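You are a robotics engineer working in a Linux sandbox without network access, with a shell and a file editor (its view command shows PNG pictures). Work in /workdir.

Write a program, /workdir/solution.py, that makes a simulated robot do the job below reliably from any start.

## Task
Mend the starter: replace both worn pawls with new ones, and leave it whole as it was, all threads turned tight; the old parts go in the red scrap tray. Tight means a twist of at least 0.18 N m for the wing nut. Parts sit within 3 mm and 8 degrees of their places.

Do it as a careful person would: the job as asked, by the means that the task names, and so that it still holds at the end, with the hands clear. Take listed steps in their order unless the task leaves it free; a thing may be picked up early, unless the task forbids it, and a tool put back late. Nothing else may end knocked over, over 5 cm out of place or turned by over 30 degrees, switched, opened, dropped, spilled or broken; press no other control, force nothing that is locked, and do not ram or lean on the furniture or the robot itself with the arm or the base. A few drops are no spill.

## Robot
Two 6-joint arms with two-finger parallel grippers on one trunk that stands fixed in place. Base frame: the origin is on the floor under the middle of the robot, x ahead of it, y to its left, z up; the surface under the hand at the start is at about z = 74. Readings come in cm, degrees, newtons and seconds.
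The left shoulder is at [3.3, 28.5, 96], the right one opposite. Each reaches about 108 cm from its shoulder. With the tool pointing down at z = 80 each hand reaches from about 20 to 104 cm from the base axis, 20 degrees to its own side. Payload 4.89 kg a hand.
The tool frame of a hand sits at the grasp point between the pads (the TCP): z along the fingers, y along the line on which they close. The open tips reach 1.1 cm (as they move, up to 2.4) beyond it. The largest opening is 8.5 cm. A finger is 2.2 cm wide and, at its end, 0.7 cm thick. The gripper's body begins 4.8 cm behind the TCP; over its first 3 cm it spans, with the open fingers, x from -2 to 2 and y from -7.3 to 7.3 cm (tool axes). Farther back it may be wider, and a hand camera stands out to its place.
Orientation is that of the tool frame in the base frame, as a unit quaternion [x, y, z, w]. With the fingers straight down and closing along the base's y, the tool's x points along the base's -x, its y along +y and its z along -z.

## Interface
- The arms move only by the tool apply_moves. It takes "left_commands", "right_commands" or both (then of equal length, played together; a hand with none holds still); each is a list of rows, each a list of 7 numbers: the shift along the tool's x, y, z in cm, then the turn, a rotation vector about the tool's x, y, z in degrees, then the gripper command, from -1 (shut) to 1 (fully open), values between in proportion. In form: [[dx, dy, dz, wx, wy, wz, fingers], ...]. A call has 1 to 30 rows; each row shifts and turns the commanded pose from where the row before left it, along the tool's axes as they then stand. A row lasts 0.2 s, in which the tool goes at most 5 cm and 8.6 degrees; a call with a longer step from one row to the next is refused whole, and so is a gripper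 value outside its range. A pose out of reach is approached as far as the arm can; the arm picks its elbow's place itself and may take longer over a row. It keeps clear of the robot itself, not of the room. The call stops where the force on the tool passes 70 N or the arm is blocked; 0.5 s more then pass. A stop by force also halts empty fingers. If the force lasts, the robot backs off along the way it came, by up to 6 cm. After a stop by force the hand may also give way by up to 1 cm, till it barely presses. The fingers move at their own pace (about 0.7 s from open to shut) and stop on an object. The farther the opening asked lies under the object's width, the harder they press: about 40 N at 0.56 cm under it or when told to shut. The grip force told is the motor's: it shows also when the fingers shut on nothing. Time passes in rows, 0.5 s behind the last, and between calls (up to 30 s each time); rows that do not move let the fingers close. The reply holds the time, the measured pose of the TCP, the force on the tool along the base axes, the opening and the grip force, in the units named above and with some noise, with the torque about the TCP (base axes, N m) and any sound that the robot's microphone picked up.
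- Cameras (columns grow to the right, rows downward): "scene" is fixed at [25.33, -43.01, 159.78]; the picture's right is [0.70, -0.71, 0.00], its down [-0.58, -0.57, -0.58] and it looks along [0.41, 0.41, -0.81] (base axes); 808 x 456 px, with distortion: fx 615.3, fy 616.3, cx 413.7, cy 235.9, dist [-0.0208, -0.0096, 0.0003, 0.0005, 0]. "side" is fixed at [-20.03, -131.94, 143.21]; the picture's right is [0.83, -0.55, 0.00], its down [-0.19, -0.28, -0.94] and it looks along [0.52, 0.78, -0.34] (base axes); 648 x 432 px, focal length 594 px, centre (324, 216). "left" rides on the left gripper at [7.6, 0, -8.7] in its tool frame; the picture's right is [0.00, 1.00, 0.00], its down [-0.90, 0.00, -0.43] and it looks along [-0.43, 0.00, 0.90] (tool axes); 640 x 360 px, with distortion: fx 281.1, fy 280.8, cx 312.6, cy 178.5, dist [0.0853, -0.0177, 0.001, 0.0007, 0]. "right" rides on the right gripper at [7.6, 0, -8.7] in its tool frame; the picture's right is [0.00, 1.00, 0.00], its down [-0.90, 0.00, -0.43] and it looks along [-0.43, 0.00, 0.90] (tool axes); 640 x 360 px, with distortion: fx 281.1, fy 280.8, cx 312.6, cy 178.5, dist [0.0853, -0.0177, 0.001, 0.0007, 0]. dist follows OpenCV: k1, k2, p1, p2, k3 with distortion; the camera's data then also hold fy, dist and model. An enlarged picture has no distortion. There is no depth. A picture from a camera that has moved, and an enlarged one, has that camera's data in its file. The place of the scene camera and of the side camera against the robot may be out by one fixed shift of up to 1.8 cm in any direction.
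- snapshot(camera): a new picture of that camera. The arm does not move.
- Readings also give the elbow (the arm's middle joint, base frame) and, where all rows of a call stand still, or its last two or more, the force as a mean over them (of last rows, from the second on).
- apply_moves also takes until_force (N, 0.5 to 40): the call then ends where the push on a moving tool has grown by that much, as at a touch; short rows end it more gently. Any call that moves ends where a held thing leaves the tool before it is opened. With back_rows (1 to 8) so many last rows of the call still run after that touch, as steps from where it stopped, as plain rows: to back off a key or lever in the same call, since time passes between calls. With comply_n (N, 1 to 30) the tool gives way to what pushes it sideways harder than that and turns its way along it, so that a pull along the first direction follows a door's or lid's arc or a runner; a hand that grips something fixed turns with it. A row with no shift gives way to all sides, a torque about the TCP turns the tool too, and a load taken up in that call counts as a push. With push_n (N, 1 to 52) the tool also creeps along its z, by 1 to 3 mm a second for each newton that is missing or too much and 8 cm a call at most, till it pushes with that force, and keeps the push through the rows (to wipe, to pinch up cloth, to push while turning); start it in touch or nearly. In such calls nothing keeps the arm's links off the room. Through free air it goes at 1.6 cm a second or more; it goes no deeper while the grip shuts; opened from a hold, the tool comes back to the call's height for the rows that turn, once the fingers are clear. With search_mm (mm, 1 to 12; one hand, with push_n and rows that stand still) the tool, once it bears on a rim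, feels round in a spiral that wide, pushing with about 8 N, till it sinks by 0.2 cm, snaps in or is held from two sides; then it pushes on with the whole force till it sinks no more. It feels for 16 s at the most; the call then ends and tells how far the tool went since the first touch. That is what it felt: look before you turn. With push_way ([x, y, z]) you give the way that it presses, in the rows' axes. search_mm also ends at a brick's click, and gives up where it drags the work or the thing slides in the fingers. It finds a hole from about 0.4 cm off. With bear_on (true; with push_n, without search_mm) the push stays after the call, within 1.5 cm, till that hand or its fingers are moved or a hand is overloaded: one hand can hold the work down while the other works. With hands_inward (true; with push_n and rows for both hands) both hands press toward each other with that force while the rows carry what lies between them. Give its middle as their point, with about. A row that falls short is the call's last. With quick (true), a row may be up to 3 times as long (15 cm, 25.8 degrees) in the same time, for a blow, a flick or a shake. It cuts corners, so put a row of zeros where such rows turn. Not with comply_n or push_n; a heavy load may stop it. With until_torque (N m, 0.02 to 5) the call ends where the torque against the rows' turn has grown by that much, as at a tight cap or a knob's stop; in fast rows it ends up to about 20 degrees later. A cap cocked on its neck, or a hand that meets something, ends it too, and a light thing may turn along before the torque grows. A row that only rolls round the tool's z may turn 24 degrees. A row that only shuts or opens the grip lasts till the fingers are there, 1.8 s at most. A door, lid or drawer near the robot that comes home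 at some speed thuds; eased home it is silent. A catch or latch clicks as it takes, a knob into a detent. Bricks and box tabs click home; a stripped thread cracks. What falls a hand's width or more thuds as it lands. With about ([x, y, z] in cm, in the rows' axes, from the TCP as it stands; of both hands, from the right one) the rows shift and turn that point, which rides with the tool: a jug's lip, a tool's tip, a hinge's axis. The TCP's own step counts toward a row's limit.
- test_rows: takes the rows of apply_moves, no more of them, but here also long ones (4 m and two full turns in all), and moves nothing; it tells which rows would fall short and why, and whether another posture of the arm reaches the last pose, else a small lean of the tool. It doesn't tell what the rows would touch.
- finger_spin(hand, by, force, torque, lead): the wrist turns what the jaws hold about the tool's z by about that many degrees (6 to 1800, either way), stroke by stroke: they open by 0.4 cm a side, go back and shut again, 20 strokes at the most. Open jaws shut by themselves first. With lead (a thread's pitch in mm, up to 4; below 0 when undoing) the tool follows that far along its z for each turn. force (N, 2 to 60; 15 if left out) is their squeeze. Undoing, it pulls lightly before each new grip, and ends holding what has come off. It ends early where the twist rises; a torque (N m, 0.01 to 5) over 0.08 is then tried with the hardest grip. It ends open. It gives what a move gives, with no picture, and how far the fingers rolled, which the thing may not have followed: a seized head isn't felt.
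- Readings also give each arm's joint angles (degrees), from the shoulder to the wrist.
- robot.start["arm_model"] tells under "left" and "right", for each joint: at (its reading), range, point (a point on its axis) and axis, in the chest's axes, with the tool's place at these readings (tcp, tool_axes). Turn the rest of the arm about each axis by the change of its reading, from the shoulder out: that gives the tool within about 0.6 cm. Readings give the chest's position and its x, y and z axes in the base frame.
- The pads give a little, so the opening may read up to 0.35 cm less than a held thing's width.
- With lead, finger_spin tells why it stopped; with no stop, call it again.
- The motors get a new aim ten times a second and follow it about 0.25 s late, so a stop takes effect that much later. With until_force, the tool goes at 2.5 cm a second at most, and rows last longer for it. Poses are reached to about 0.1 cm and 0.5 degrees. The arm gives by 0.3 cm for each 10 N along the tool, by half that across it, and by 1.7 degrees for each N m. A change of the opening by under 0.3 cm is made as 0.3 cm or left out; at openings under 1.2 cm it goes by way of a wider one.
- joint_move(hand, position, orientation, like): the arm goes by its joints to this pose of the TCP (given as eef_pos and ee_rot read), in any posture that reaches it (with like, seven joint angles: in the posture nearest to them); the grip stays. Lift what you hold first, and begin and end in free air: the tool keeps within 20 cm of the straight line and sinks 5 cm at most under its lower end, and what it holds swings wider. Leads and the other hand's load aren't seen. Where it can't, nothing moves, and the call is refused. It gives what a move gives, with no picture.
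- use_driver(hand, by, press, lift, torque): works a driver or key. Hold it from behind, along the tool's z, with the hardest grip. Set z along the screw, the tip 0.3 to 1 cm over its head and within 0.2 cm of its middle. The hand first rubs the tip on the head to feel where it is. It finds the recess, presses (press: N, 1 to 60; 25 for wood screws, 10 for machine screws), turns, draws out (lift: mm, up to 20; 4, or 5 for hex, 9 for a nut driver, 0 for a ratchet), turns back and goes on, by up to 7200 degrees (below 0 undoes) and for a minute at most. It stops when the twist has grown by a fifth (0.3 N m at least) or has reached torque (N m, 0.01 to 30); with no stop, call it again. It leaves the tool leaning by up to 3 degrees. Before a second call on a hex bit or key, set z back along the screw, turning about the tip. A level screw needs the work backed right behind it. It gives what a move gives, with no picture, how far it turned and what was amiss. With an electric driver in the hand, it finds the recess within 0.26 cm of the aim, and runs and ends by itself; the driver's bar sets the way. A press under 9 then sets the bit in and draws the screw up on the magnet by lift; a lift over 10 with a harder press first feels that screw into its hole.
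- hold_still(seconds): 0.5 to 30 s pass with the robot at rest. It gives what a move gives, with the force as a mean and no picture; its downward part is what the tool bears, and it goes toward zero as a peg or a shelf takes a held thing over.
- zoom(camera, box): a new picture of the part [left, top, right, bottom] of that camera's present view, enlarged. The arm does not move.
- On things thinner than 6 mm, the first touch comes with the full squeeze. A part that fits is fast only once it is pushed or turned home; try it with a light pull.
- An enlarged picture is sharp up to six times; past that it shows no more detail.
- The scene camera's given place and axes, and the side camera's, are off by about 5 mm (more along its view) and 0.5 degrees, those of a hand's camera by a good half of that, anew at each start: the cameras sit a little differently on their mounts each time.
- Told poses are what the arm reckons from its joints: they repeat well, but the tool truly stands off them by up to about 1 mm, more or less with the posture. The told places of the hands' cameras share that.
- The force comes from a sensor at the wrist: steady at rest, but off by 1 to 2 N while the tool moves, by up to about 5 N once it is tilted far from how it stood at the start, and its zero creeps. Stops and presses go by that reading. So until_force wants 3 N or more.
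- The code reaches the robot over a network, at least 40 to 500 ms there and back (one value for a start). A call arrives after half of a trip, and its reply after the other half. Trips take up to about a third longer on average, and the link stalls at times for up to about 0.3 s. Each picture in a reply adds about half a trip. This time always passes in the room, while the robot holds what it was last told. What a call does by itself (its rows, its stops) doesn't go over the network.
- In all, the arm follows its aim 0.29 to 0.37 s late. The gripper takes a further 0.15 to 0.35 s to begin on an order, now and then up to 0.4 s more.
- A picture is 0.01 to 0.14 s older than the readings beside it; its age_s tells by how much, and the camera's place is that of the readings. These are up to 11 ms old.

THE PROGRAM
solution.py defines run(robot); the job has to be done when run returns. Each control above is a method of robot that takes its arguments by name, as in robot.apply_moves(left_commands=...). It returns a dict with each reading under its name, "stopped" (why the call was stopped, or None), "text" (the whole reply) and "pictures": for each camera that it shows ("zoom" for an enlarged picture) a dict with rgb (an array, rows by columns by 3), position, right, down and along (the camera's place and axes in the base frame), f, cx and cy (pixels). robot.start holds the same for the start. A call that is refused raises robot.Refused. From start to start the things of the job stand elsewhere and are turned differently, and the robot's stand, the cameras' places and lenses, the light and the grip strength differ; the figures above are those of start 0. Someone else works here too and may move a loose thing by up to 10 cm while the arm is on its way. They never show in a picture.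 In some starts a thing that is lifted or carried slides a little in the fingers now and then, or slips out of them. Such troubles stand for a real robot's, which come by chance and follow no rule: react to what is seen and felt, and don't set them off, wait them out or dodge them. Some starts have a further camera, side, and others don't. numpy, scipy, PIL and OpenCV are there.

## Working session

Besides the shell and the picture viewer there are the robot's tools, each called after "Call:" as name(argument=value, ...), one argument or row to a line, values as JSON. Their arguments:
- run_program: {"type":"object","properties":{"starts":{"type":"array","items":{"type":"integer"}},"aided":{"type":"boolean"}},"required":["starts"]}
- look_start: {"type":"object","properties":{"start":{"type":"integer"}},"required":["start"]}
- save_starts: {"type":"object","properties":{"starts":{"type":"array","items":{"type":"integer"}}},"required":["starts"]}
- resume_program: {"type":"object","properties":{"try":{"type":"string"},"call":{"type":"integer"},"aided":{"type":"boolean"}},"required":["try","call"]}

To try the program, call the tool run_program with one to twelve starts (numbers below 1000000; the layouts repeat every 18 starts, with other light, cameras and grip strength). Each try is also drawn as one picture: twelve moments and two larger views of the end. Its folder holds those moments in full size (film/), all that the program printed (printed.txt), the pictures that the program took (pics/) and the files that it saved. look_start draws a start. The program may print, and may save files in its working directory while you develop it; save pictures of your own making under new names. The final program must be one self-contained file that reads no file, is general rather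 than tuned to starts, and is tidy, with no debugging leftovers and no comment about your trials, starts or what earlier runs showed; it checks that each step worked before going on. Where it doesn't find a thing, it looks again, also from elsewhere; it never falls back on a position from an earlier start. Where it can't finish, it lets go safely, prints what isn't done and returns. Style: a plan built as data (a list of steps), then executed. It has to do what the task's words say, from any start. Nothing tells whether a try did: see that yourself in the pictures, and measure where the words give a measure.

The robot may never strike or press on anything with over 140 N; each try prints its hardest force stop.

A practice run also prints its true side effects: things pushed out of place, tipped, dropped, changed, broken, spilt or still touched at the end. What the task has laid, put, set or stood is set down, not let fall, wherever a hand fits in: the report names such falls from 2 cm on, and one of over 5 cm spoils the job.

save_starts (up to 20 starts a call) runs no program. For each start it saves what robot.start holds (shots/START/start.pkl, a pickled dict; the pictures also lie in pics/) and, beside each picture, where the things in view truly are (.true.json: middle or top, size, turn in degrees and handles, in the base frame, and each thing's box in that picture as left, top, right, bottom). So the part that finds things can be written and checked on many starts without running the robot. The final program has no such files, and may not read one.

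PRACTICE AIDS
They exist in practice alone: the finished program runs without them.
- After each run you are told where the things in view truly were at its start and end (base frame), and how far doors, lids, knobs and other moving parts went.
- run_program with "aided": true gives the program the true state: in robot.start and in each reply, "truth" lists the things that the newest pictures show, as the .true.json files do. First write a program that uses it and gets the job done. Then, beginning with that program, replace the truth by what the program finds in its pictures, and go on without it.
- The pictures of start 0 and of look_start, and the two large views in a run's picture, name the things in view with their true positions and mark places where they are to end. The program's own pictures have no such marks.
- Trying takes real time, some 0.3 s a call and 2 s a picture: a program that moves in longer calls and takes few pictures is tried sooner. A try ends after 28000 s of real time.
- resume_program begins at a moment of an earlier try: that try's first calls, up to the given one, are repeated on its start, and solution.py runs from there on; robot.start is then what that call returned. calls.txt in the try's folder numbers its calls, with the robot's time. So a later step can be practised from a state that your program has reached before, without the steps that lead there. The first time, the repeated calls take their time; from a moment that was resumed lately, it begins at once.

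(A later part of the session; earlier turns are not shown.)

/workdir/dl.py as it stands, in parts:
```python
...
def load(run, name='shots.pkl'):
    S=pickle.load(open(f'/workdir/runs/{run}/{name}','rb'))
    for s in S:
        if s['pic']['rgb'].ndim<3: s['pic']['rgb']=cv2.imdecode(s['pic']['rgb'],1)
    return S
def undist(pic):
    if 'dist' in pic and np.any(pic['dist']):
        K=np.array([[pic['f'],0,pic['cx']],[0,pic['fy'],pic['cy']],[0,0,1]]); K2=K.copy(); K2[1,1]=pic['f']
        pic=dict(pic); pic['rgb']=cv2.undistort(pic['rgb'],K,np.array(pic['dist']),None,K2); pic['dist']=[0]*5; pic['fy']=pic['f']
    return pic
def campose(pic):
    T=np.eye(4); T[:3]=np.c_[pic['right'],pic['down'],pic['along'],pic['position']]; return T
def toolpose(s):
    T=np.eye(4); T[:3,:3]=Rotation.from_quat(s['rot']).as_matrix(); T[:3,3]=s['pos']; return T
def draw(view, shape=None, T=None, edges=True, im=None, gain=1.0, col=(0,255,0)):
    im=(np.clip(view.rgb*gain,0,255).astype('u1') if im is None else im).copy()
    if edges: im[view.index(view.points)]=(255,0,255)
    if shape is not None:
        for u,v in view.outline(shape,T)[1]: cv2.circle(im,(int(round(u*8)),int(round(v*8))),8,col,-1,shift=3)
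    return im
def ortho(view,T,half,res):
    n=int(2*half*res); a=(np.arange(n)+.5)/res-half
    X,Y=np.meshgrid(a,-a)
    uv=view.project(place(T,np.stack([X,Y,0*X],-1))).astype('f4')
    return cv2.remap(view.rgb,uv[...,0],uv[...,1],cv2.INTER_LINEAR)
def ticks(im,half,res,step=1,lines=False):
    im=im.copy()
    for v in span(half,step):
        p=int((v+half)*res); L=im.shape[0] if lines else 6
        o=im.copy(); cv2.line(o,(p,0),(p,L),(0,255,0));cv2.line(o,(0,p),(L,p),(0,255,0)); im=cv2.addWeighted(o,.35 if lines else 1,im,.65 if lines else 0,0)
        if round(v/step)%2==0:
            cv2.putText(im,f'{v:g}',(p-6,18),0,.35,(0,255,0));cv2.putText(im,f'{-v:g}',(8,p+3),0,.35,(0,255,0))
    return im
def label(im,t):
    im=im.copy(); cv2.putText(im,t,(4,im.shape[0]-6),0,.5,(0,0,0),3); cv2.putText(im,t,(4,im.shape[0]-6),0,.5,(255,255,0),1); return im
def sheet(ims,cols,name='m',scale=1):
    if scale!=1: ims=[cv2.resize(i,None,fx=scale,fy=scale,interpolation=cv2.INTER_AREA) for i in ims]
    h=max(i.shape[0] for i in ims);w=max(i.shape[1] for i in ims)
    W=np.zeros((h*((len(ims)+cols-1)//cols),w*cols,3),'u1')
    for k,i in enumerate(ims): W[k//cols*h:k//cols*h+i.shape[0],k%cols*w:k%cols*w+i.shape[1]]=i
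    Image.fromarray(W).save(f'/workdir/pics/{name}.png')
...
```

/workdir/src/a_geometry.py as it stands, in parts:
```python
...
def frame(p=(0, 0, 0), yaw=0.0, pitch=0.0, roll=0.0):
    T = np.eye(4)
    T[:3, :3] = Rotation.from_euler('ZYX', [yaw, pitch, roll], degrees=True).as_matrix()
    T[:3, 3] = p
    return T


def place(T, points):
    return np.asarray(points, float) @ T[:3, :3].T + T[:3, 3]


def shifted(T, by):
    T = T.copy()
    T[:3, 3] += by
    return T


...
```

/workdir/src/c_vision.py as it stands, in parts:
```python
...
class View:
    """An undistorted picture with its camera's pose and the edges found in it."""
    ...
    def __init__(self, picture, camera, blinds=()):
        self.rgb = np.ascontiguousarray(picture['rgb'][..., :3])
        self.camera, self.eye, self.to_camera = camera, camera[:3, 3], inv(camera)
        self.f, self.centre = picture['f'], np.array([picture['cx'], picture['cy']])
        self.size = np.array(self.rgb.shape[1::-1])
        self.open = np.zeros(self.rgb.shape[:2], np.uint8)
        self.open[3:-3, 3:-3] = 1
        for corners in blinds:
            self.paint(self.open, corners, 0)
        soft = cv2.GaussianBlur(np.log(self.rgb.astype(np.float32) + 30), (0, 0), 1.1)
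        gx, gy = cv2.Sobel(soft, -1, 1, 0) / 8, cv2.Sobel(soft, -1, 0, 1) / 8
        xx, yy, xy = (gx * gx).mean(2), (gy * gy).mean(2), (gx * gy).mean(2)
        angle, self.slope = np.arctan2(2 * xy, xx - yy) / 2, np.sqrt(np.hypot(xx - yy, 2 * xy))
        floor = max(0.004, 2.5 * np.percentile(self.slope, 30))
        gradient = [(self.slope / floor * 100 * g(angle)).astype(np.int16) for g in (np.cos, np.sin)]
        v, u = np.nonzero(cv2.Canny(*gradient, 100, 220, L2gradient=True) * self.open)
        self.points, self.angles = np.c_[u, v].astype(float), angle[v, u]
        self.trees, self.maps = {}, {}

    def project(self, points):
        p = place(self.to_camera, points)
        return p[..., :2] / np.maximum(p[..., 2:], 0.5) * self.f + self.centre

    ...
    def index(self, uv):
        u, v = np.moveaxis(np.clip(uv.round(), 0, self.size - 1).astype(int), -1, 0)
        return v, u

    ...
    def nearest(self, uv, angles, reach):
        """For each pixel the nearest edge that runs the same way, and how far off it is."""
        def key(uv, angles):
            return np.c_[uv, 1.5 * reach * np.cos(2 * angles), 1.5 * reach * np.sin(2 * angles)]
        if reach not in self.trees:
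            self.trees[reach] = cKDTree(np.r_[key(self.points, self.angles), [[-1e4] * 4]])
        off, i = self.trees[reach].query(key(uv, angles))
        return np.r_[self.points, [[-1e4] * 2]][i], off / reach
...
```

Call:
run_program(
  starts=[0,1,2,3,4,5,6,9,12,13,15,16],
  aided=true,
)

```text
start 0: the program ran to its end; ended at 80 s after 62 calls; force stops 0; side effects: none; picture: runs/011_start0/film.png
truly, at the start (base frame, cm): new pawl middle [50.2, -25.5, 74.5], turned 15.0 degrees; new pawl middle [79.0, -20.4, 74.5], turned -110.0 degrees; cam plate middle [65.5, -5.0, 80.0], turned -90.0 degrees; brake spring middle [65.5, -5.0, 81.4], turned -90.0 degrees; wing nut middle [65.5, -5.0, 83.2], turned -90.0 degrees; worn pawl middle [66.5, -7.5, 78.8], turned -90.0 degrees; worn pawl middle [64.5, -2.5, 78.8], turned 90.0 degrees; red scrap tray top [64.7, 18.6, 74.4], turned -88.0 degrees; scrap tray middle [64.7, 18.6, 75.5], turned -88.0 degrees; leaflet middle [95.4, -2.8, 87.3], turned -84.0 degrees
truly, at the end (base frame, cm): new pawl middle [50.2, -25.5, 74.5], turned 15.0 degrees; new pawl middle [79.0, -20.4, 74.5], turned -110.0 degrees; cam plate middle [65.5, -5.0, 80.0], turned -90.0 degrees; brake spring middle [65.5, -5.0, 81.4], turned -90.0 degrees; wing nut middle [65.5, -5.0, 83.2], turned -90.0 degrees; worn pawl middle [66.5, -7.5, 78.8], turned -90.0 degrees; worn pawl middle [64.5, -2.5, 78.8], turned 90.0 degrees; red scrap tray top [64.7, 18.6, 74.4], turned -88.0 degrees; scrap tray middle [64.7, 18.6, 75.5], turned -88.0 degrees

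start 1: the program ran to its end; ended at 106 s after 62 calls; force stops 0; side effects: none; picture: runs/011_start1/film.png
truly, at the start (base frame, cm): new pawl middle [68.9, -10.2, 74.5], turned 27.0 degrees; new pawl middle [65.1, -23.5, 74.5], turned 157.0 degrees; cam plate middle [80.5, 0.0, 80.0], turned -90.0 degrees; brake spring middle [80.5, 0.0, 81.4], turned -90.0 degrees; wing nut middle [80.5, 0.0, 83.2], turned -90.0 degrees; worn pawl middle [81.5, -2.5, 78.8], turned -90.0 degrees; worn pawl middle [79.5, 2.5, 78.8], turned 90.0 degrees; red scrap tray top [78.8, 31.8, 74.4], turned -102.0 degrees; scrap tray middle [78.8, 31.8, 75.5], turned -102.0 degrees
truly, at the end (base frame, cm): new pawl middle [68.9, -10.2, 74.5], turned 27.0 degrees; new pawl middle [65.1, -23.5, 74.5], turned 157.0 degrees; cam plate middle [80.5, 0.0, 80.0], turned -90.0 degrees; brake spring middle [80.5, 0.0, 81.4], turned -90.0 degrees; wing nut middle [80.5, 0.0, 83.2], turned -90.0 degrees; worn pawl middle [81.5, -2.5, 78.8], turned -90.0 degrees; worn pawl middle [79.5, 2.5, 78.8], turned 90.0 degrees; red scrap tray top [78.8, 31.8, 74.4], turned -102.0 degrees; scrap tray middle [78.8, 31.8, 75.5], turned -102.0 degrees

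start 2: the program ran to its end; ended at 92 s after 62 calls; force stops 0; side effects: none; picture: runs/011_start2/film.png
truly, at the start (base frame, cm): new pawl middle [51.1, -19.3, 74.5], turned -18.0 degrees; new pawl middle [76.1, -26.3, 74.5], turned 112.0 degrees; cam plate middle [75.5, -5.0, 80.0], turned -90.0 degrees; brake spring middle [75.5, -5.0, 81.4], turned -90.0 degrees; wing nut middle [75.5, -5.0, 83.2], turned -90.0 degrees; worn pawl middle [76.5, -7.5, 78.8], turned -90.0 degrees; worn pawl middle [74.5, -2.5, 78.8], turned 90.0 degrees; red scrap tray top [81.7, 22.7, 74.4], turned -115.0 degrees; scrap tray middle [81.7, 22.7, 75.5], turned -115.0 degrees
truly, at the end (base frame, cm): new pawl middle [51.1, -19.3, 74.5], turned -18.0 degrees; new pawl middle [76.1, -26.3, 74.5], turned 112.0 degrees; cam plate middle [75.5, -5.0, 80.0], turned -90.0 degrees; brake spring middle [75.5, -5.0, 81.4], turned -90.0 degrees; wing nut middle [75.5, -5.0, 83.2], turned -90.0 degrees; worn pawl middle [76.5, -7.5, 78.8], turned -90.0 degrees; worn pawl middle [74.5, -2.5, 78.8], turned 90.0 degrees; red scrap tray top [81.7, 22.7, 74.4], turned -115.0 degrees

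start 3: the program ran to its end; ended at 83 s after 62 calls; force stops 0; side effects: none; picture: runs/011_start3/film.png
truly, at the start (base frame, cm): new pawl middle [69.5, -7.2, 74.5], turned -44.0 degrees; new pawl middle [85.1, -6.8, 74.5], turned 54.0 degrees; cam plate middle [75.5, 10.0, 80.0], turned -90.0 degrees; brake spring middle [75.5, 10.0, 81.4], turned -90.0 degrees; wing nut middle [75.5, 10.0, 83.2], turned -90.0 degrees; worn pawl middle [76.5, 7.5, 78.8], turned -90.0 degrees; worn pawl middle [74.5, 12.5, 78.8], turned 90.0 degrees; red scrap tray top [69.4, 38.2, 74.4], turned -69.0 degrees; scrap tray middle [69.4, 38.2, 75.5], turned -69.0 degrees
truly, at the end (base frame, cm): new pawl middle [69.5, -7.2, 74.5], turned -44.0 degrees; new pawl middle [85.1, -6.8, 74.5], turned 54.0 degrees; cam plate middle [75.5, 10.0, 80.0], turned -90.0 degrees; brake spring middle [75.5, 10.0, 81.4], turned -90.0 degrees; wing nut middle [75.5, 10.0, 83.2], turned -90.0 degrees; worn pawl middle [76.5, 7.5, 78.8], turned -90.0 degrees; worn pawl middle [74.5, 12.5, 78.8], turned 90.0 degrees; red scrap tray top [69.4, 38.2, 74.4], turned -69.0 degrees; scrap tray middle [69.4, 38.2, 75.5], turned -69.0 degrees

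start 4: the program ran to its end; ended at 92 s after 62 calls; force stops 0; side effects: none; picture: runs/011_start4/film.png
truly, at the start (base frame, cm): new pawl middle [68.1, -16.7, 74.5], turned 172.0 degrees; new pawl middle [78.1, -19.9, 74.5], turned -7.0 degrees; cam plate middle [75.5, 0.0, 80.0], turned -90.0 degrees; brake spring middle [75.5, 0.0, 81.4], turned -90.0 degrees; wing nut middle [75.5, 0.0, 83.2], turned -90.0 degrees; worn pawl middle [76.5, -2.5, 78.8], turned -90.0 degrees; worn pawl middle [74.5, 2.5, 78.8], turned 90.0 degrees; red scrap tray top [74.6, 24.5, 74.4], turned -60.0 degrees; scrap tray middle [74.6, 24.5, 75.5], turned -60.0 degrees
truly, at the end (base frame, cm): new pawl middle [68.1, -16.7, 74.5], turned 172.0 degrees; new pawl middle [78.1, -19.9, 74.5], turned -7.0 degrees; cam plate middle [75.5, 0.0, 80.0], turned -90.0 degrees; brake spring middle [75.5, 0.0, 81.4], turned -90.0 degrees; wing nut middle [75.5, 0.0, 83.2], turned -90.0 degrees; worn pawl middle [76.5, -2.5, 78.8], turned -90.0 degrees; worn pawl middle [74.5, 2.5, 78.8], turned 90.0 degrees; red scrap tray top [74.6, 24.5, 74.4], turned -60.0 degrees; scrap tray middle [74.6, 24.5, 75.5], turned -60.0 degrees

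start 5: the program ran to its end; ended at 61 s after 43 calls; force stops 0; side effects: none; picture: runs/011_start5/film.png
truly, at the start (base frame, cm): new pawl middle [70.1, -3.0, 74.5], turned 146.0 degrees; new pawl middle [71.9, -8.8, 74.5], turned -32.0 degrees; cam plate middle [80.5, 10.0, 80.0], turned -90.0 degrees; brake spring middle [80.5, 10.0, 81.4], turned -90.0 degrees; wing nut middle [80.5, 10.0, 83.2], turned -90.0 degrees; worn pawl middle [81.5, 7.5, 78.8], turned -90.0 degrees; worn pawl middle [79.5, 12.5, 78.8], turned 90.0 degrees; red scrap tray top [70.6, 37.9, 74.4], turned -116.0 degrees; scrap tray middle [70.6, 37.9, 75.5], turned -116.0 degrees
truly, at the end (base frame, cm): new pawl middle [70.1, -3.0, 74.5], turned 146.0 degrees; new pawl middle [71.9, -8.8, 74.5], turned -32.0 degrees; cam plate middle [80.5, 10.0, 80.0], turned -90.0 degrees; brake spring middle [80.5, 10.0, 81.4], turned -90.0 degrees; wing nut middle [80.5, 10.0, 83.2], turned -90.0 degrees; worn pawl middle [81.5, 7.5, 78.8], turned -90.0 degrees; worn pawl middle [79.5, 12.5, 78.8], turned 90.0 degrees; red scrap tray top [70.6, 37.9, 74.4], turned -116.0 degrees; scrap tray middle [70.6, 37.9, 75.5], turned -116.0 degrees

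start 6: the program ran to its end; ended at 92 s after 62 calls; force stops 0; side effects: none; picture: runs/011_start6/film.png
truly, at the start (base frame, cm): new pawl middle [58.8, -25.6, 74.5], turned 48.0 degrees; new pawl middle [52.6, -26.3, 74.5], turned 173.0 degrees; cam plate middle [70.5, -5.0, 80.0], turned -90.0 degrees; brake spring middle [70.5, -5.0, 81.4], turned -90.0 degrees; wing nut middle [70.5, -5.0, 83.2], turned -90.0 degrees; worn pawl middle [71.5, -7.5, 78.8], turned -90.0 degrees; worn pawl middle [69.5, -2.5, 78.8], turned 90.0 degrees; red scrap tray top [75.3, 20.6, 74.4], turned -107.0 degrees; scrap tray middle [75.3, 20.6, 75.5], turned -107.0 degrees
truly, at the end (base frame, cm): new pawl middle [58.8, -25.6, 74.5], turned 48.0 degrees; new pawl middle [52.6, -26.3, 74.5], turned 173.0 degrees; cam plate middle [70.5, -5.0, 80.0], turned -90.0 degrees; brake spring middle [70.5, -5.0, 81.4], turned -90.0 degrees; wing nut middle [70.5, -5.0, 83.2], turned -90.0 degrees; worn pawl middle [71.5, -7.5, 78.8], turned -90.0 degrees; worn pawl middle [69.5, -2.5, 78.8], turned 90.0 degrees; red scrap tray top [75.3, 20.6, 74.4], turned -107.0 degrees; scrap tray middle [75.3, 20.6, 75.5], turned -107.0 degrees

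start 9: the program ran to its end; ended at 89 s after 62 calls; force stops 0; side effects: none; picture: runs/011_start9/film.png
truly, at the start (base frame, cm): new pawl middle [59.4, -20.0, 74.5], turned 121.0 degrees; new pawl middle [43.5, -17.2, 74.5], turned 85.0 degrees; cam plate middle [65.5, -5.0, 80.0], turned -90.0 degrees; brake spring middle [65.5, -5.0, 81.4], turned -90.0 degrees; wing nut middle [65.5, -5.0, 83.2], turned -90.0 degrees; worn pawl middle [66.5, -7.5, 78.8], turned -90.0 degrees; worn pawl middle [64.5, -2.5, 78.8], turned 90.0 degrees; red scrap tray top [79.3, 14.7, 74.4], turned -76.0 degrees; leaflet middle [91.5, -18.4, 87.3], turned -99.0 degrees; scrap tray middle [79.3, 14.7, 75.5], turned -76.0 degrees
truly, at the end (base frame, cm): new pawl middle [59.4, -20.0, 74.5], turned 121.0 degrees; new pawl middle [43.5, -17.2, 74.5], turned 85.0 degrees; cam plate middle [65.5, -5.0, 80.0], turned -90.0 degrees; brake spring middle [65.5, -5.0, 81.4], turned -90.0 degrees; wing nut middle [65.5, -5.0, 83.2], turned -90.0 degrees; worn pawl middle [66.5, -7.5, 78.8], turned -90.0 degrees; worn pawl middle [64.5, -2.5, 78.8], turned 90.0 degrees; red scrap tray top [79.3, 14.7, 74.4], turned -76.0 degrees

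start 12: the program ran to its end; ended at 80 s after 62 calls; force stops 0; side effects: none; picture: runs/011_start12/film.png
truly, at the start (base frame, cm): new pawl middle [57.2, -15.8, 74.5], turned 53.0 degrees; new pawl middle [59.0, -32.8, 74.5], turned -112.0 degrees; cam plate middle [65.5, 0.0, 80.0], turned -90.0 degrees; brake spring middle [65.5, 0.0, 81.4], turned -90.0 degrees; wing nut middle [65.5, 0.0, 83.2], turned -90.0 degrees; worn pawl middle [66.5, -2.5, 78.8], turned -90.0 degrees; worn pawl middle [64.5, 2.5, 78.8], turned 90.0 degrees; red scrap tray top [59.2, 25.5, 74.4], turned -63.0 degrees; scrap tray middle [59.2, 25.5, 75.5], turned -63.0 degrees
truly, at the end (base frame, cm): new pawl middle [57.2, -15.8, 74.5], turned 53.0 degrees; new pawl middle [59.0, -32.8, 74.5], turned -112.0 degrees; cam plate middle [65.5, 0.0, 80.0], turned -90.0 degrees; brake spring middle [65.5, 0.0, 81.4], turned -90.0 degrees; wing nut middle [65.5, 0.0, 83.2], turned -90.0 degrees; worn pawl middle [66.5, -2.5, 78.8], turned -90.0 degrees; worn pawl middle [64.5, 2.5, 78.8], turned 90.0 degrees; red scrap tray top [59.2, 25.5, 74.4], turned -63.0 degrees; scrap tray middle [59.2, 25.5, 75.5], turned -63.0 degrees

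start 13: the program ran to its end; ended at 82 s after 62 calls; force stops 0; side effects: none; picture: runs/011_start13/film.png
truly, at the start (base frame, cm): new pawl middle [64.5, -4.7, 74.5], turned 140.0 degrees; new pawl middle [52.6, -3.8, 74.5], turned 19.0 degrees; cam plate middle [65.5, 10.0, 80.0], turned -90.0 degrees; brake spring middle [65.5, 10.0, 81.4], turned -90.0 degrees; wing nut middle [65.5, 10.0, 83.2], turned -90.0 degrees; worn pawl middle [66.5, 7.5, 78.8], turned -90.0 degrees; worn pawl middle [64.5, 12.5, 78.8], turned 90.0 degrees; red scrap tray top [59.8, 38.1, 74.4], turned -78.0 degrees; scrap tray middle [59.8, 38.1, 75.5], turned -78.0 degrees
truly, at the end (base frame, cm): new pawl middle [64.5, -4.7, 74.5], turned 140.0 degrees; new pawl middle [52.6, -3.8, 74.5], turned 19.0 degrees; cam plate middle [65.5, 10.0, 80.0], turned -90.0 degrees; brake spring middle [65.5, 10.0, 81.4], turned -90.0 degrees; wing nut middle [65.5, 10.0, 83.2], turned -90.0 degrees; worn pawl middle [66.5, 7.5, 78.8], turned -90.0 degrees; worn pawl middle [64.5, 12.5, 78.8], turned 90.0 degrees; red scrap tray top [59.8, 38.1, 74.4], turned -78.0 degrees; scrap tray middle [59.8, 38.1, 75.5], turned -78.0 degrees

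start 15: the program ran to its end; ended at 80 s after 62 calls; force stops 0; side effects: none; picture: runs/011_start15/film.png
truly, at the start (base frame, cm): new pawl middle [76.1, 1.2, 74.5], turned -8.0 degrees; new pawl middle [55.7, -14.2, 74.5], turned -121.0 degrees; cam plate middle [65.5, 10.0, 80.0], turned -90.0 degrees; brake spring middle [65.5, 10.0, 81.4], turned -90.0 degrees; wing nut middle [65.5, 10.0, 83.2], turned -90.0 degrees; worn pawl middle [66.5, 7.5, 78.8], turned -90.0 degrees; worn pawl middle [64.5, 12.5, 78.8], turned 90.0 degrees; red scrap tray top [70.7, 36.7, 74.4], turned -74.0 degrees; scrap tray middle [70.7, 36.7, 75.5], turned -74.0 degrees
truly, at the end (base frame, cm): new pawl middle [76.1, 1.2, 74.5], turned -8.0 degrees; new pawl middle [55.7, -14.2, 74.5], turned -121.0 degrees; cam plate middle [65.5, 10.0, 80.0], turned -90.0 degrees; brake spring middle [65.5, 10.0, 81.4], turned -90.0 degrees; wing nut middle [65.5, 10.0, 83.2], turned -90.0 degrees; worn pawl middle [66.5, 7.5, 78.8], turned -90.0 degrees; worn pawl middle [64.5, 12.5, 78.8], turned 90.0 degrees; red scrap tray top [70.7, 36.7, 74.4], turned -74.0 degrees; scrap tray middle [70.7, 36.7, 75.5], turned -74.0 degrees

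start 16: the program ran to its end; ended at 88 s after 62 calls; force stops 0; side effects: none; picture: runs/011_start16/film.png
truly, at the start (base frame, cm): new pawl middle [61.8, -2.2, 74.5], turned -28.0 degrees; new pawl middle [62.2, -15.3, 74.5], turned 88.0 degrees; cam plate middle [75.5, 5.0, 80.0], turned -90.0 degrees; brake spring middle [75.5, 5.0, 81.4], turned -90.0 degrees; wing nut middle [75.5, 5.0, 83.2], turned -90.0 degrees; worn pawl middle [76.5, 2.5, 78.8], turned -90.0 degrees; worn pawl middle [74.5, 7.5, 78.8], turned 90.0 degrees; red scrap tray top [75.8, 25.2, 74.4], turned -111.0 degrees; scrap tray middle [75.8, 25.2, 75.5], turned -111.0 degrees
truly, at the end (base frame, cm): new pawl middle [61.8, -2.2, 74.5], turned -28.0 degrees; new pawl middle [62.2, -15.3, 74.5], turned 88.0 degrees; cam plate middle [75.5, 5.0, 80.0], turned -90.0 degrees; brake spring middle [75.5, 5.0, 81.4], turned -90.0 degrees; wing nut middle [75.5, 5.0, 83.2], turned -90.0 degrees; worn pawl middle [76.5, 2.5, 78.8], turned -90.0 degrees; worn pawl middle [74.5, 7.5, 78.8], turned 90.0 degrees; red scrap tray top [75.8, 25.2, 74.4], turned -111.0 degrees; scrap tray middle [75.8, 25.2, 75.5], turned -111.0 degrees
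```

```bash
cd /workdir
python -c "
from dl import *
S=load('011_start2')
print([(i,s['tag'],s['side'][0],s['pic']['rgb'].shape[:2],s['pic']['f']) for i,s in enumerate(S)])
ob=[i for i,s in enumerate(S) if s['tag']=='oblique']
sheet([np.clip(S[i]['pic']['rgb']*1.4,0,255).astype('u1') for i in [0,1,4,6,14,16]+ob],3,'m')
"
```

```text
[(0, 'full', 'r', (358, 640), 288.2), (1, 'finger8.5', 'r', (358, 640), 848.6), (2, 'finger8.5', 'r', (358, 640), 848.0), (3, 'finger6', 'r', (358, 640), 506.7), (4, 'finger4', 'r', (358, 640), 649.4), (5, 'finger2', 'r', (358, 640), 649.4), (6, 'finger8.5b', 'r', (358, 640), 381.8), (7, 'full', 'l', (358, 640), 288.2), (8, 'finger8.5', 'l', (358, 640), 848.6), (9, 'finger8.5', 'l', (358, 640), 848.0), (10, 'finger6', 'l', (358, 640), 506.7), (11, 'finger4', 'l', (358, 640), 649.4), (12, 'finger2', 'l', (358, 640), 649.4), (13, 'finger8.5b', 'l', (358, 640), 381.8), (14, 'survey', 'r', (358, 640), 288.2), (15, 'surveyzoom', 'r', (358, 640), 695.0), (16, 'calwide', 'r', (358, 640), 365.1), (17, 'calnut', 'r', (358, 640), 1279.3), (18, 'calwide', 'r', (358, 640), 365.4), (19, 'calnut', 'r', (358, 640), 1280.6), (20, 'calwide', 'r', (358, 640), 365.3), (21, 'calnut', 'r', (358, 640), 1279.3), (22, 'oblique', 'r', (358, 640), 459.3), (23, 'survey', 'l', (358, 640), 288.2), (24, 'surveyzoom', 'l', (358, 640), 695.0), (25, 'calwide', 'l', (358, 640), 365.3), (26, 'calnut', 'l', (358, 640), 1279.3), (27, 'calwide', 'l', (358, 640), 365.4), (28, 'calnut', 'l', (358, 640), 1280.6), (29, 'calwide', 'l', (358, 640), 365.1), (30, 'calnut', 'l', (358, 640), 1280.6), (31, 'oblique', 'l', (358, 640), 459.9)]
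```

View /workdir/pics/m.png

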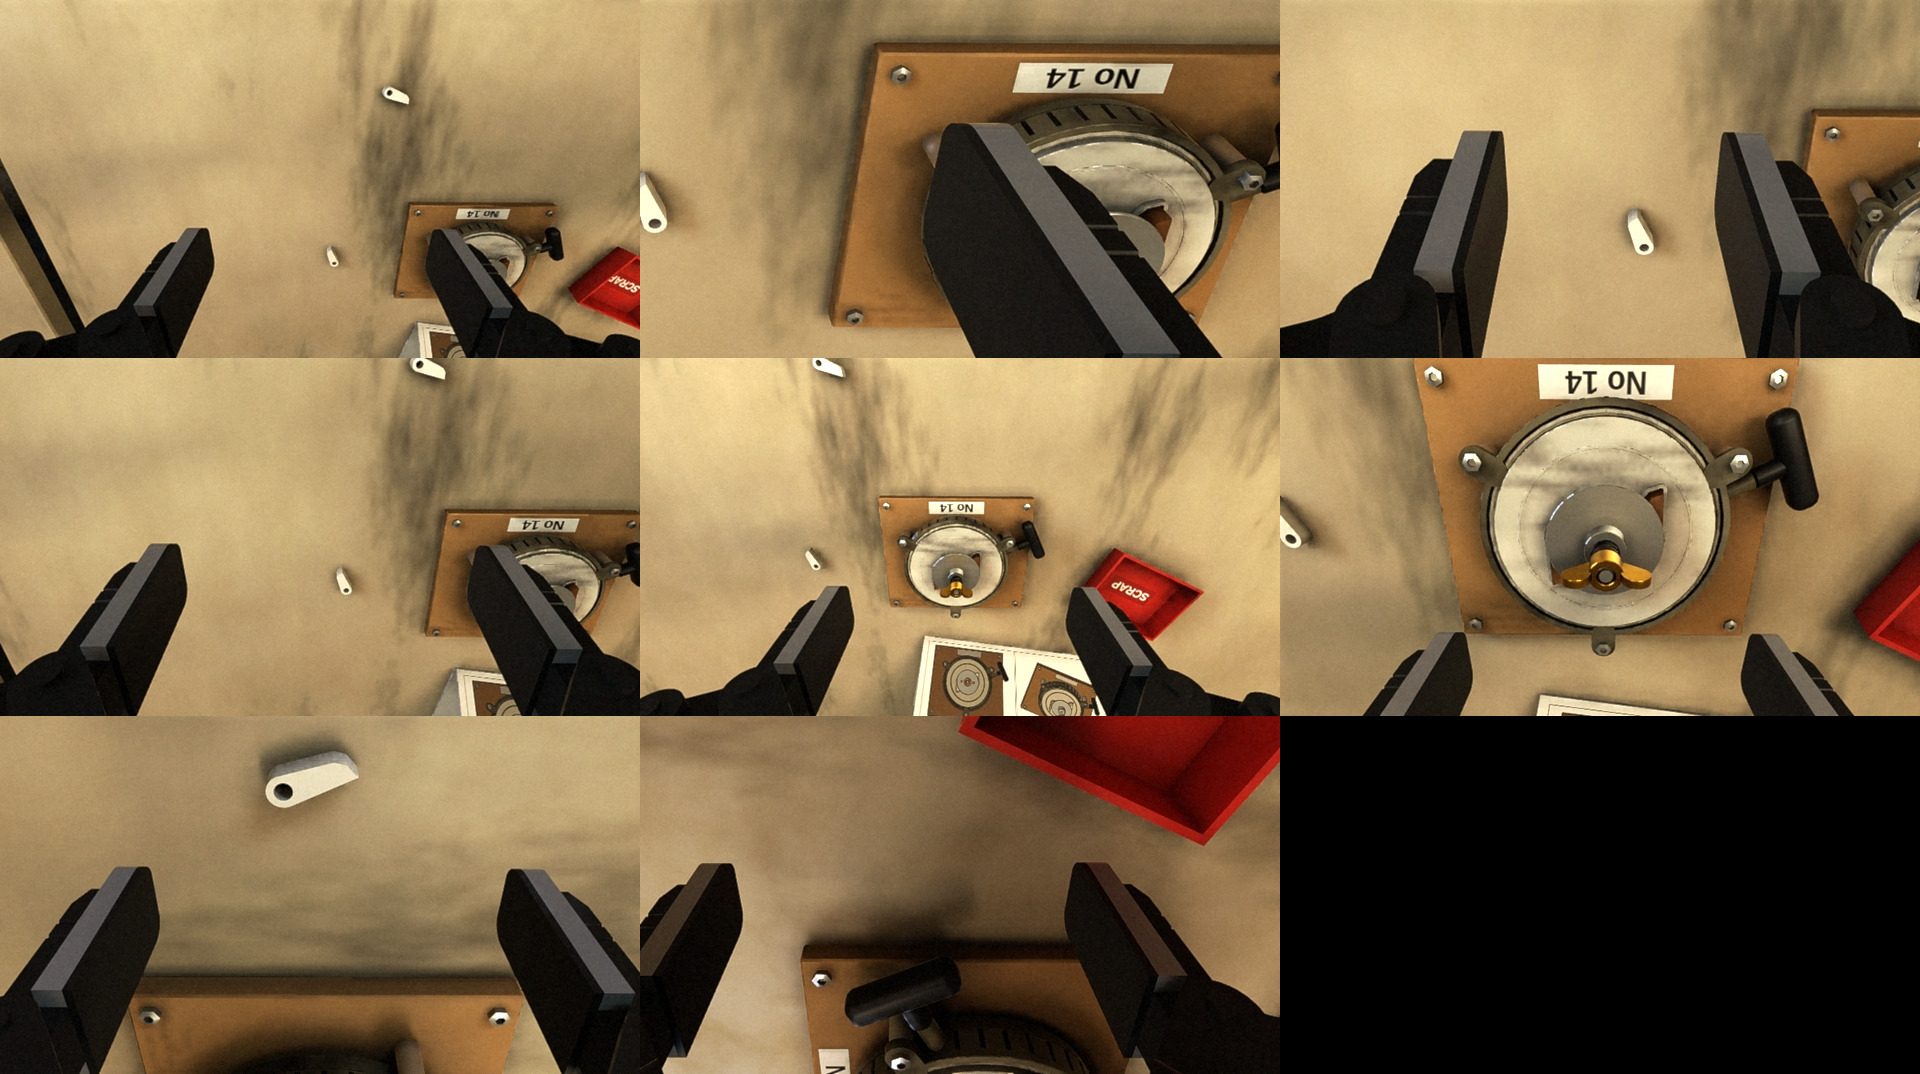

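```bash
cd /workdir && python - <<'EOF'
s=open('src/c_vision.py').read()
a=s.index("        soft = cv2.GaussianBlur(np.log"); b=s.index("        self.trees, self.maps")
s=s[:a]+'''        slope, angle = self.slopes(1.2)
        sharp = slope - self.slopes(3.0)[0] > 0.25 * slope
        level = 100 / max(0.7, 2.6 * np.percentile(slope, 25))
        gradient = [np.clip(slope * level * g(angle), -3e4, 3e4).astype(np.int16) for g in (np.cos, np.sin)]
        found = cv2.Canny(*gradient, 100, 170, L2gradient=True) * self.open * sharp
        _, labels, stats, _ = cv2.connectedComponentsWithStats(found)
        v, u = np.nonzero(found * (stats[labels, cv2.CC_STAT_AREA] > 5))
        self.points, self.angles, self.strength = np.c_[u, v].astype(float), angle[v, u], slope[v, u]
'''+s[b:]
s=s.replace('''    def project(self, points):''','''    def slopes(self, blur):
        soft = cv2.GaussianBlur(self.rgb.astype(np.float32), (0, 0), blur)
        gx, gy = cv2.Sobel(soft, -1, 1, 0) / 8, cv2.Sobel(soft, -1, 0, 1) / 8
        difference, product = (gx * gx - gy * gy).mean(2), 2 * (gx * gy).mean(2)
        return np.sqrt(np.hypot(difference, product)), np.arctan2(product, difference) / 2

    def project(self, points):''').replace("difference, product = ","even, odd = ").replace("np.hypot(difference, product)), np.arctan2(product, difference)","np.hypot(even, odd)), np.arctan2(odd, even)")
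open('src/c_vision.py','w').write(s)
EOF
python -c "
from dl import *
S=load('010_start4'); S2=load('011_start3')
ims=[]
for s in [S2[14],S2[4]]+[S[i] for i in [2,7,13,21,25]]+[s for s in S if s['tag'] in ('lifted:new pawl','target:new pawl')][:2]:
    p=undist(s['pic']); v=View(p,campose(p)); 
    ims.append(draw(v,gain=1.3))
sheet(ims,3)
"
```

```text
(no output)
```

View /workdir/pics/m.png

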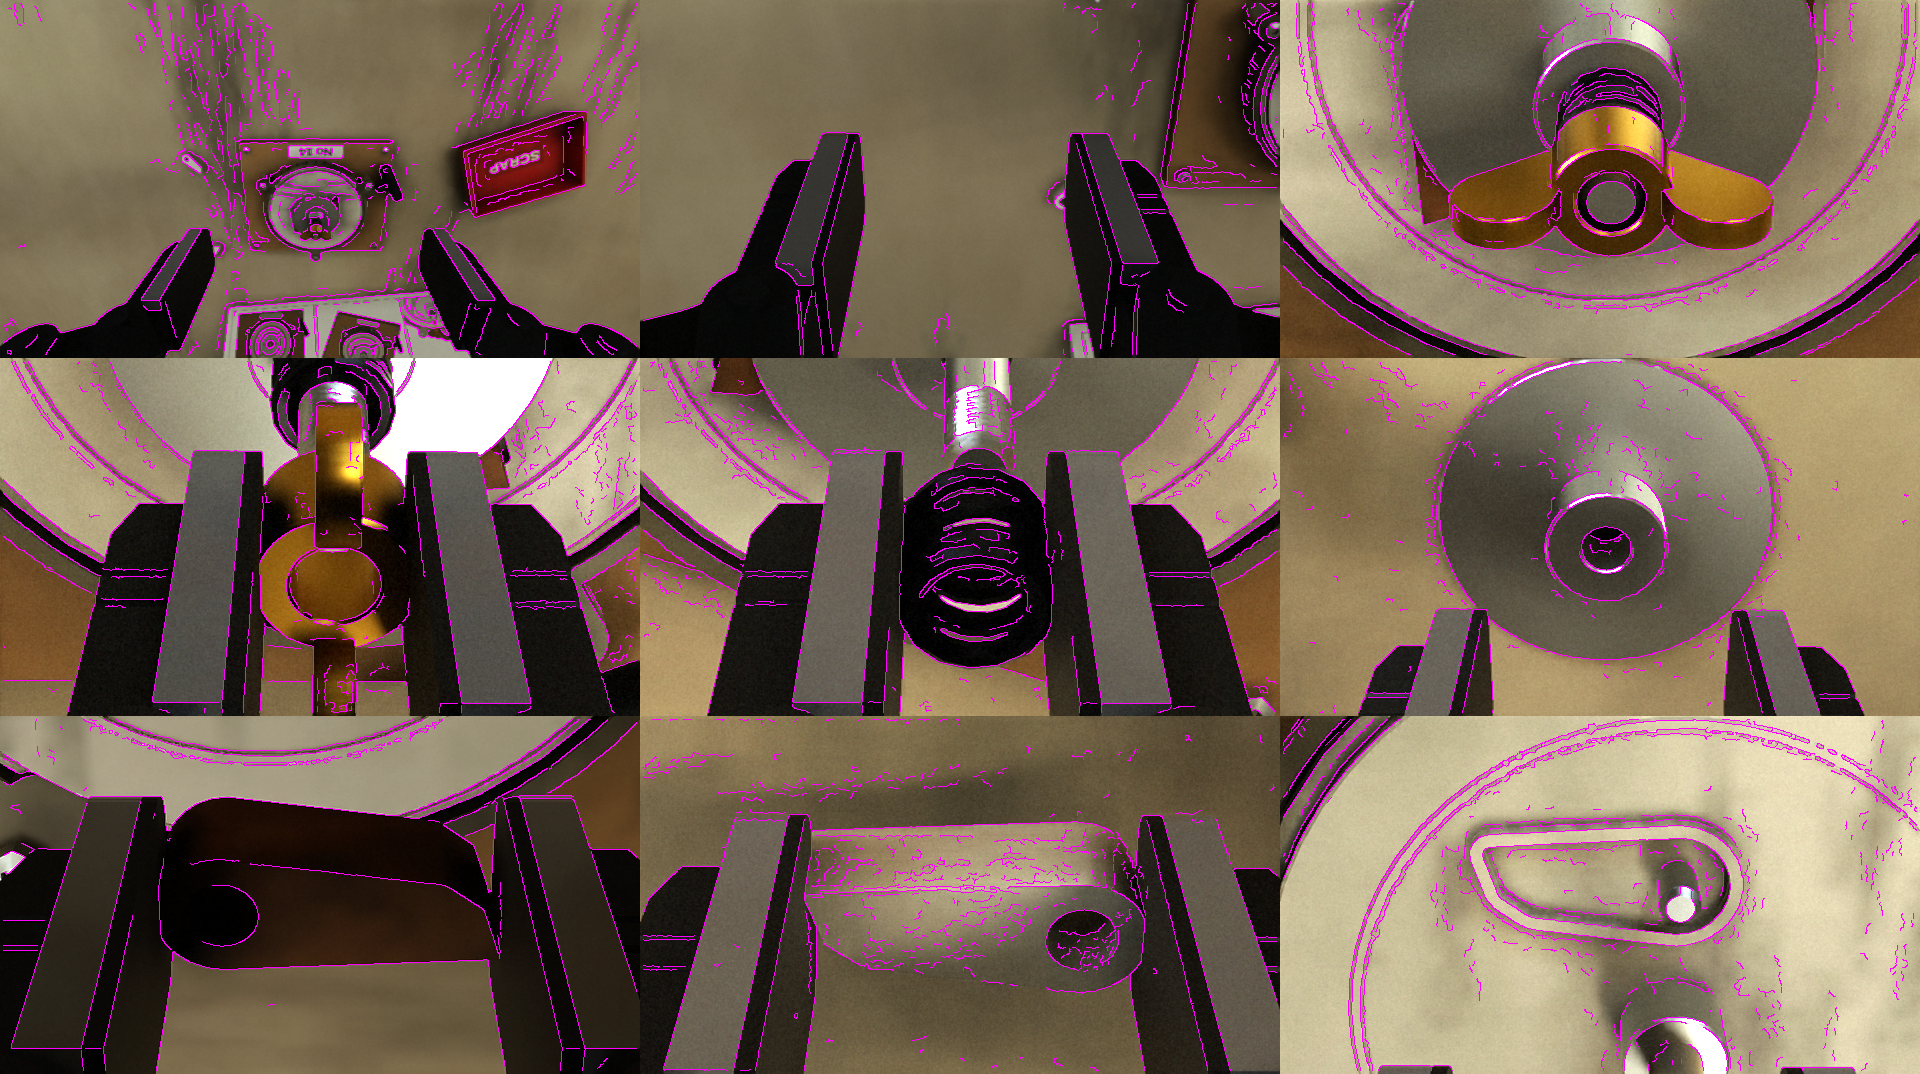

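```bash
cd /workdir && python - <<'EOF'
s=open('src/c_vision.py').read()
s=s.replace('''        sharp = slope - self.slopes(3.0)[0] > 0.25 * slope
''','''        sharp = (self.slopes(3.0)[0] < 0.75 * slope) & (slope > 0.12 * cv2.dilate(slope, np.ones((9, 9))))
''')
s=s.replace("self.points, self.angles, self.strength = np.c_[u, v].astype(float), angle[v, u], slope[v, u]","self.points, self.angles = np.c_[u, v].astype(float), angle[v, u]\n        self.faint = np.clip(100 / (slope[v, u] * level), 0, 1)")
s=s.replace('''        def key(uv, angles):
            return np.c_[uv, 1.5 * reach * np.cos(2 * angles), 1.5 * reach * np.sin(2 * angles)]
        if reach not in self.trees:
            self.trees[reach] = cKDTree(np.r_[key(self.points, self.angles), [[-1e4] * 4]])
        off, i = self.trees[reach].query(key(uv, angles))''','''        def key(uv, angles, faint):
            return np.c_[uv, reach * np.c_[1.5 * np.cos(2 * angles), 1.5 * np.sin(2 * angles), 0.7 * faint]]
        if reach not in self.trees:
            self.trees[reach] = cKDTree(np.r_[key(self.points, self.angles, self.faint), [[-1e4] * 5]])
        off, i = self.trees[reach].query(key(uv, angles, 0 * angles))''')
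open('src/c_vision.py','w').write(s)
EOF
cat > bundle.py <<'EOF'
from dl import *
from scipy.optimize import least_squares
def small(x):
    T=np.eye(4); T[:3,:3]=Rotation.from_rotvec(x[3:6]).as_matrix(); T[:3,3]=x[:3]; return T
def circ(r,z,n=48,c=(0,0)):
    a=np.linspace(0,2*np.pi,n,endpoint=False)+.03
    return np.c_[c[0]+r*np.cos(a),c[1]+r*np.sin(a),np.full(n,z)], np.c_[-np.sin(a),np.cos(a),0*a]
def seg(a,b,n=24):
    a,b=np.array(a,float),np.array(b,float); t=(np.arange(n)+.5)/n
    return a+t[:,None]*(b-a), np.tile((b-a)/norm(b-a),(n,1))
def cat(L): return np.concatenate([l[0] for l in L]),np.concatenate([l[1] for l in L]),np.concatenate([[i]*len(l[0]) for i,l in enumerate(L)])
def pix(v,cam,P):
    p=place(inv(cam),P); return p[:,:2]/p[:,2:]*v.f+v.centre
def assoc(v,cam,P,D,reach):
    uv=pix(v,cam,P); d=pix(v,cam,P+.01*D)-uv; a=np.arctan2(d[:,0],-d[:,1])
    q,off=v.nearest(uv,a,reach); ok=(off<1.2)&(v.open[v.index(uv)]>0)
    return ok,q,np.c_[np.cos(a),np.sin(a)]
MOUNT={'left':[7.668,-.128,-8.673],'right':[7.648,-.008,-8.549]}
def mount(side):
    T=np.eye(4); T[:3,:3]=np.c_[[0,1,0],[-.9027,0,-.4303],[-.4303,0,.9027]]; T[:3,3]=MOUNT[side]; return T
def stud(S):
    for s in S:
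        for t in s['truth'] or []:
            if t['name']=='cam plate': return np.array([*t['centre'][:2],0.])
def light(s):
    v=View(undist(s['pic']),np.eye(4)); v.rgb=None; return v
def starter(g):
    L=[circ(g[0],83.2,16),circ(g[1],78.2,90),circ(g[2],80.6,30),circ(g[3],79.5,60)]
    z=g[4]; x0,x1,y0,y1=g[5:9]
    L+=[seg([x0,y0,z],[x0,y1,z]),seg([x1,y0,z],[x1,y1,z]),seg([x0,y0,z],[x1,y0,z]),seg([x0,y1,z],[x1,y1,z])]
    return cat(L)
if __name__=='__main__':
    data=[]
    for r in (0,1,2,3,4,5,6,9,12,13,15,16):
        S=load(f'011_start{r}'); c=stud(S)
        for side in MOUNT:
            V=[(light(s),toolpose(s),s['tag']) for s in S if s['side']==side and s['tag'] in('calwide','calnut','surveyzoom')]
            if V: data.append(dict(r=r,side=side,c=c,V=V,x=np.zeros(9)))
    g=np.array([.275,6.4,1.05,2.95,75.2,-9.3,9.0,-10.4,10.4])
    def res(d,x,g,A):
        P=starter(g)[0]+d['c']+x[6:9]; out=[]
        for (v,T,tag),(ok,q,n) in zip(d['V'],A):
            out.append(((pix(v,T@mount(d['side'])@small(x),P[ok])-q[ok])*n[ok]).sum(1))
        return np.concatenate(out)
    for it,w in enumerate((.5,.4,.3,.25,.2,.15,.1,.07,.05,.05,.05,.05)):
        P,D,idx=starter(g); AA=[]
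        for d in data:
            A=[assoc(v,T@mount(d['side'])@small(d['x']),P+d['c']+d['x'][6:9],D,max(2,round(w*v.f/20))) for v,T,tag in d['V']]
            AA.append(A)
            d['x']=least_squares(lambda x:np.r_[res(d,x,g,A),x[:3]/.15,x[3:6]/.003,x[6:8]/.02,x[8]/.001],d['x'],loss='soft_l1',f_scale=1.,max_nfev=8,x_scale=[1,1,1,.05,.05,.05,1,1,1]).x
        g=least_squares(lambda g:np.concatenate([res(d,d['x'],g,A) for d,A in zip(data,AA)]),g,loss='soft_l1',max_nfev=4).x
        print(w,g,np.array([np.mean([ok[idx==k].mean() for A in AA for ok,_,_ in A]) for k in range(8)]).round(2))
    for d,A in zip(data,AA): print(d['r'],d['side'],d['x'][:3],np.degrees(d['x'][3:6]),d['x'][6:8],np.median(abs(res(d,d['x'],g,A))).round(2))
    pickle.dump({(d['r'],d['side']):d['x'] for d in data},open('cal011.pkl','wb'))
EOF
time python bundle.py
```

```text
0.5 [  0.335   6.368   1.025   3.121  75.035  -9.211   9.116 -10.435  10.438] [1.   0.68 0.98 0.84 0.56 0.53 0.46 0.45]
0.4 [  0.351   6.353   1.037   3.141  75.015  -9.179   9.133 -10.429  10.439] [1.   0.68 0.96 0.84 0.55 0.53 0.46 0.43]
0.3 [  0.357   6.346   1.048   3.144  75.024  -9.167   9.13  -10.42   10.433] [1.   0.68 0.9  0.83 0.54 0.51 0.45 0.4 ]
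0.25 [  0.364   6.344   1.05    3.147  75.026  -9.166   9.128 -10.418  10.432] [1.   0.68 0.88 0.83 0.54 0.51 0.46 0.4 ]
0.2 [  0.369   6.341   1.052   3.148  75.03   -9.169   9.127 -10.419  10.434] [1.   0.68 0.83 0.81 0.54 0.5  0.45 0.38]
0.15 [  0.372   6.336   1.055   3.15   75.034  -9.174   9.129 -10.423  10.437] [1.   0.68 0.76 0.79 0.54 0.49 0.45 0.36]
0.1 [  0.375   6.328   1.058   3.152  75.041  -9.182   9.134 -10.427  10.443] [0.99 0.67 0.65 0.75 0.53 0.47 0.44 0.35]
0.07 [  0.378   6.32    1.061   3.155  75.045  -9.191   9.141 -10.435  10.451] [0.91 0.67 0.63 0.73 0.53 0.46 0.44 0.34]
0.05 [  0.379   6.312   1.063   3.159  75.049  -9.199   9.146 -10.443  10.458] [0.86 0.66 0.62 0.73 0.53 0.46 0.45 0.34]
0.05 [  0.38    6.304   1.063   3.163  75.059  -9.203   9.15  -10.447  10.463] [0.86 0.67 0.62 0.73 0.54 0.46 0.45 0.34]
0.05 [  0.381   6.293   1.063   3.167  75.076  -9.206   9.152 -10.45   10.466] [0.86 0.68 0.62 0.73 0.54 0.46 0.45 0.34]
0.05 [  0.383   6.284   1.061   3.172  75.095  -9.206   9.153 -10.451  10.467] [0.85 0.69 0.62 0.73 0.54 0.46 0.45 0.34]
0 left [ 0.006 -0.126 -0.459] [-0.155 -0.175 -0.174] [ 0.023 -0.001] 0.43
0 right [-0.165  0.067 -0.078] [-0.051 -0.103  0.258] [-0.055  0.003] 0.45
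1 left [ 0.259 -0.095  0.195] [-0.024 -0.42  -0.055] [-0.034 -0.037] 0.48
1 right [-0.173  0.128 -0.135] [-0.111 -0.03   0.28 ] [ 0.018 -0.043] 0.48
2 left [0.057 0.056 0.275] [ 0.103 -0.329  0.322] [-0.005  0.   ] 0.47
2 right [-0.259 -0.03   0.697] [-0.331  0.127 -0.212] [ 0.042 -0.031] 0.47
3 left [-0.296  0.088  0.043] [ 0.187 -0.018  0.043] [ 0.02  -0.015] 0.48
3 right [-0.15  -0.099  0.127] [-0.185  0.258  0.013] [ 0.007 -0.007] 0.46
4 left [0.114 0.005 0.252] [-0.24  -0.272  0.218] [0.01  0.001] 0.47
4 right [-0.27  -0.099  0.09 ] [-0.036  0.459 -0.061] [-0.036 -0.026] 0.5
5 left [ 0.036  0.085 -0.518] [-0.264  0.436  0.158] [-0.005 -0.068] 0.48
6 left [ 0.086  0.009 -0.091] [-0.199 -0.183 -0.02 ] [ 0.024 -0.009] 0.5
6 right [-0.255  0.253 -0.087] [0.255 0.11  0.007] [0.001 0.011] 0.45
9 left [ 0.085 -0.098 -0.179] [ 0.048  0.209 -0.022] [-0.005  0.029] 0.43
9 right [ 0.281  0.073 -0.082] [-0.035 -0.46   0.262] [0.048 0.035] 0.51
12 left [ 0.233 -0.014 -0.416] [-0.092  0.183  0.068] [ 0.005 -0.037] 0.47
12 right [0.02  0.266 0.109] [0.013 0.294 0.192] [-0.003  0.017] 0.49
13 left [ 0.276 -0.269 -0.046] [ 0.053  0.026 -0.01 ] [ 0.034 -0.021] 0.45
13 right [ 0.076  0.065 -0.556] [-0.191 -0.029  0.001] [ 0.001 -0.005] 0.47
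15 left [ 0.303 -0.2    0.194] [-0.121  0.276  0.071] [0.007 0.015] 0.5
15 right [-0.029 -0.082  0.216] [-0.325  0.127  0.112] [-0.011 -0.028] 0.46
16 left [ 0.355  0.246 -0.125] [ 0.096 -0.327  0.005] [0.014 0.055] 0.47
16 right [-0.137 -0.006  0.069] [ 0.148  0.211 -0.24 ] [ 0.037 -0.023] 0.44
real	0m25.623s
user	0m42.047s
sys	0m1.143s
```

```bash
cd /workdir && cat > t1.py <<'EOF'
from bundle import *
cal=pickle.load(open('cal011.pkl','rb'))
class V0:
    def __init__(s,pic,cam): s.rgb=pic['rgb']; s.f=pic['f']; s.centre=np.array([pic['cx'],pic['cy']]); s.cam=cam
    def project(s,P):
        p=place(inv(s.cam),P); return p[...,:2]/p[...,2:]*s.f+s.centre
views=[];fing=[]
for (r,side),x in cal.items():
    S=load(f'011_start{r}'); c=stud(S)
    for s in S:
        if s['side']!=side: continue
        if s['tag'] in ('calwide','calnut','surveyzoom'): views.append((s['tag'],V0(s['pic'],shifted(toolpose(s),-c-x[6:9])@mount(side)@small(x))))
        if s['tag'].startswith('finger'): fing.append((s['tag'],s['width'],V0(s['pic'],mount(side)@small(x))))
def avg(vs,T,half,res):
    A=np.array([ortho(v,T,half,res) for v in vs]).astype('f4'); W=(A.sum(-1,keepdims=True)>0)
    return np.clip(A.sum(0)/np.maximum(W.sum(0),1)*1.5,0,255).astype('u1')
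if __name__=='__main__':
    vs=[v for t,v in views if t=='calwide']
    ims=[label(ticks(avg(vs,frame([0,0,z]),13,24),13,24),str(z)) for z in (75.1,76.5,77.5,78.2,78.8,79.5)]
    sheet(ims,3)
    ims=[]
    T=np.eye(4); T[:3]=np.c_[[0,1,0],[0,0,1],[1,0,0],[1.1,0,0]]
    for tag in ('finger2','finger4','finger8.5'):
        vs=[v for t,w,v in fing if t==tag]; print(tag,[w for t,w,v in fing if t==tag][:8])
        o=3 if tag=='finger8.5' else 0
        ims.append(label(ticks(avg(vs,shifted(T,[0,o,0]),3,105),3,105,.5,True),tag))
    sheet(ims,3,'m2')
EOF
python t1.py
```

```text
finger2 [2.03, 2.03, 2.05, 2.05, 2.04, 2.04, 2.04, 2.04]
finger4 [4.06, 4.06, 4.03, 4.03, 4.05, 4.05, 4.05, 4.05]
finger8.5 [8.5, 8.5, 8.5, 8.5, 8.51, 8.51, 8.51, 8.51]
```

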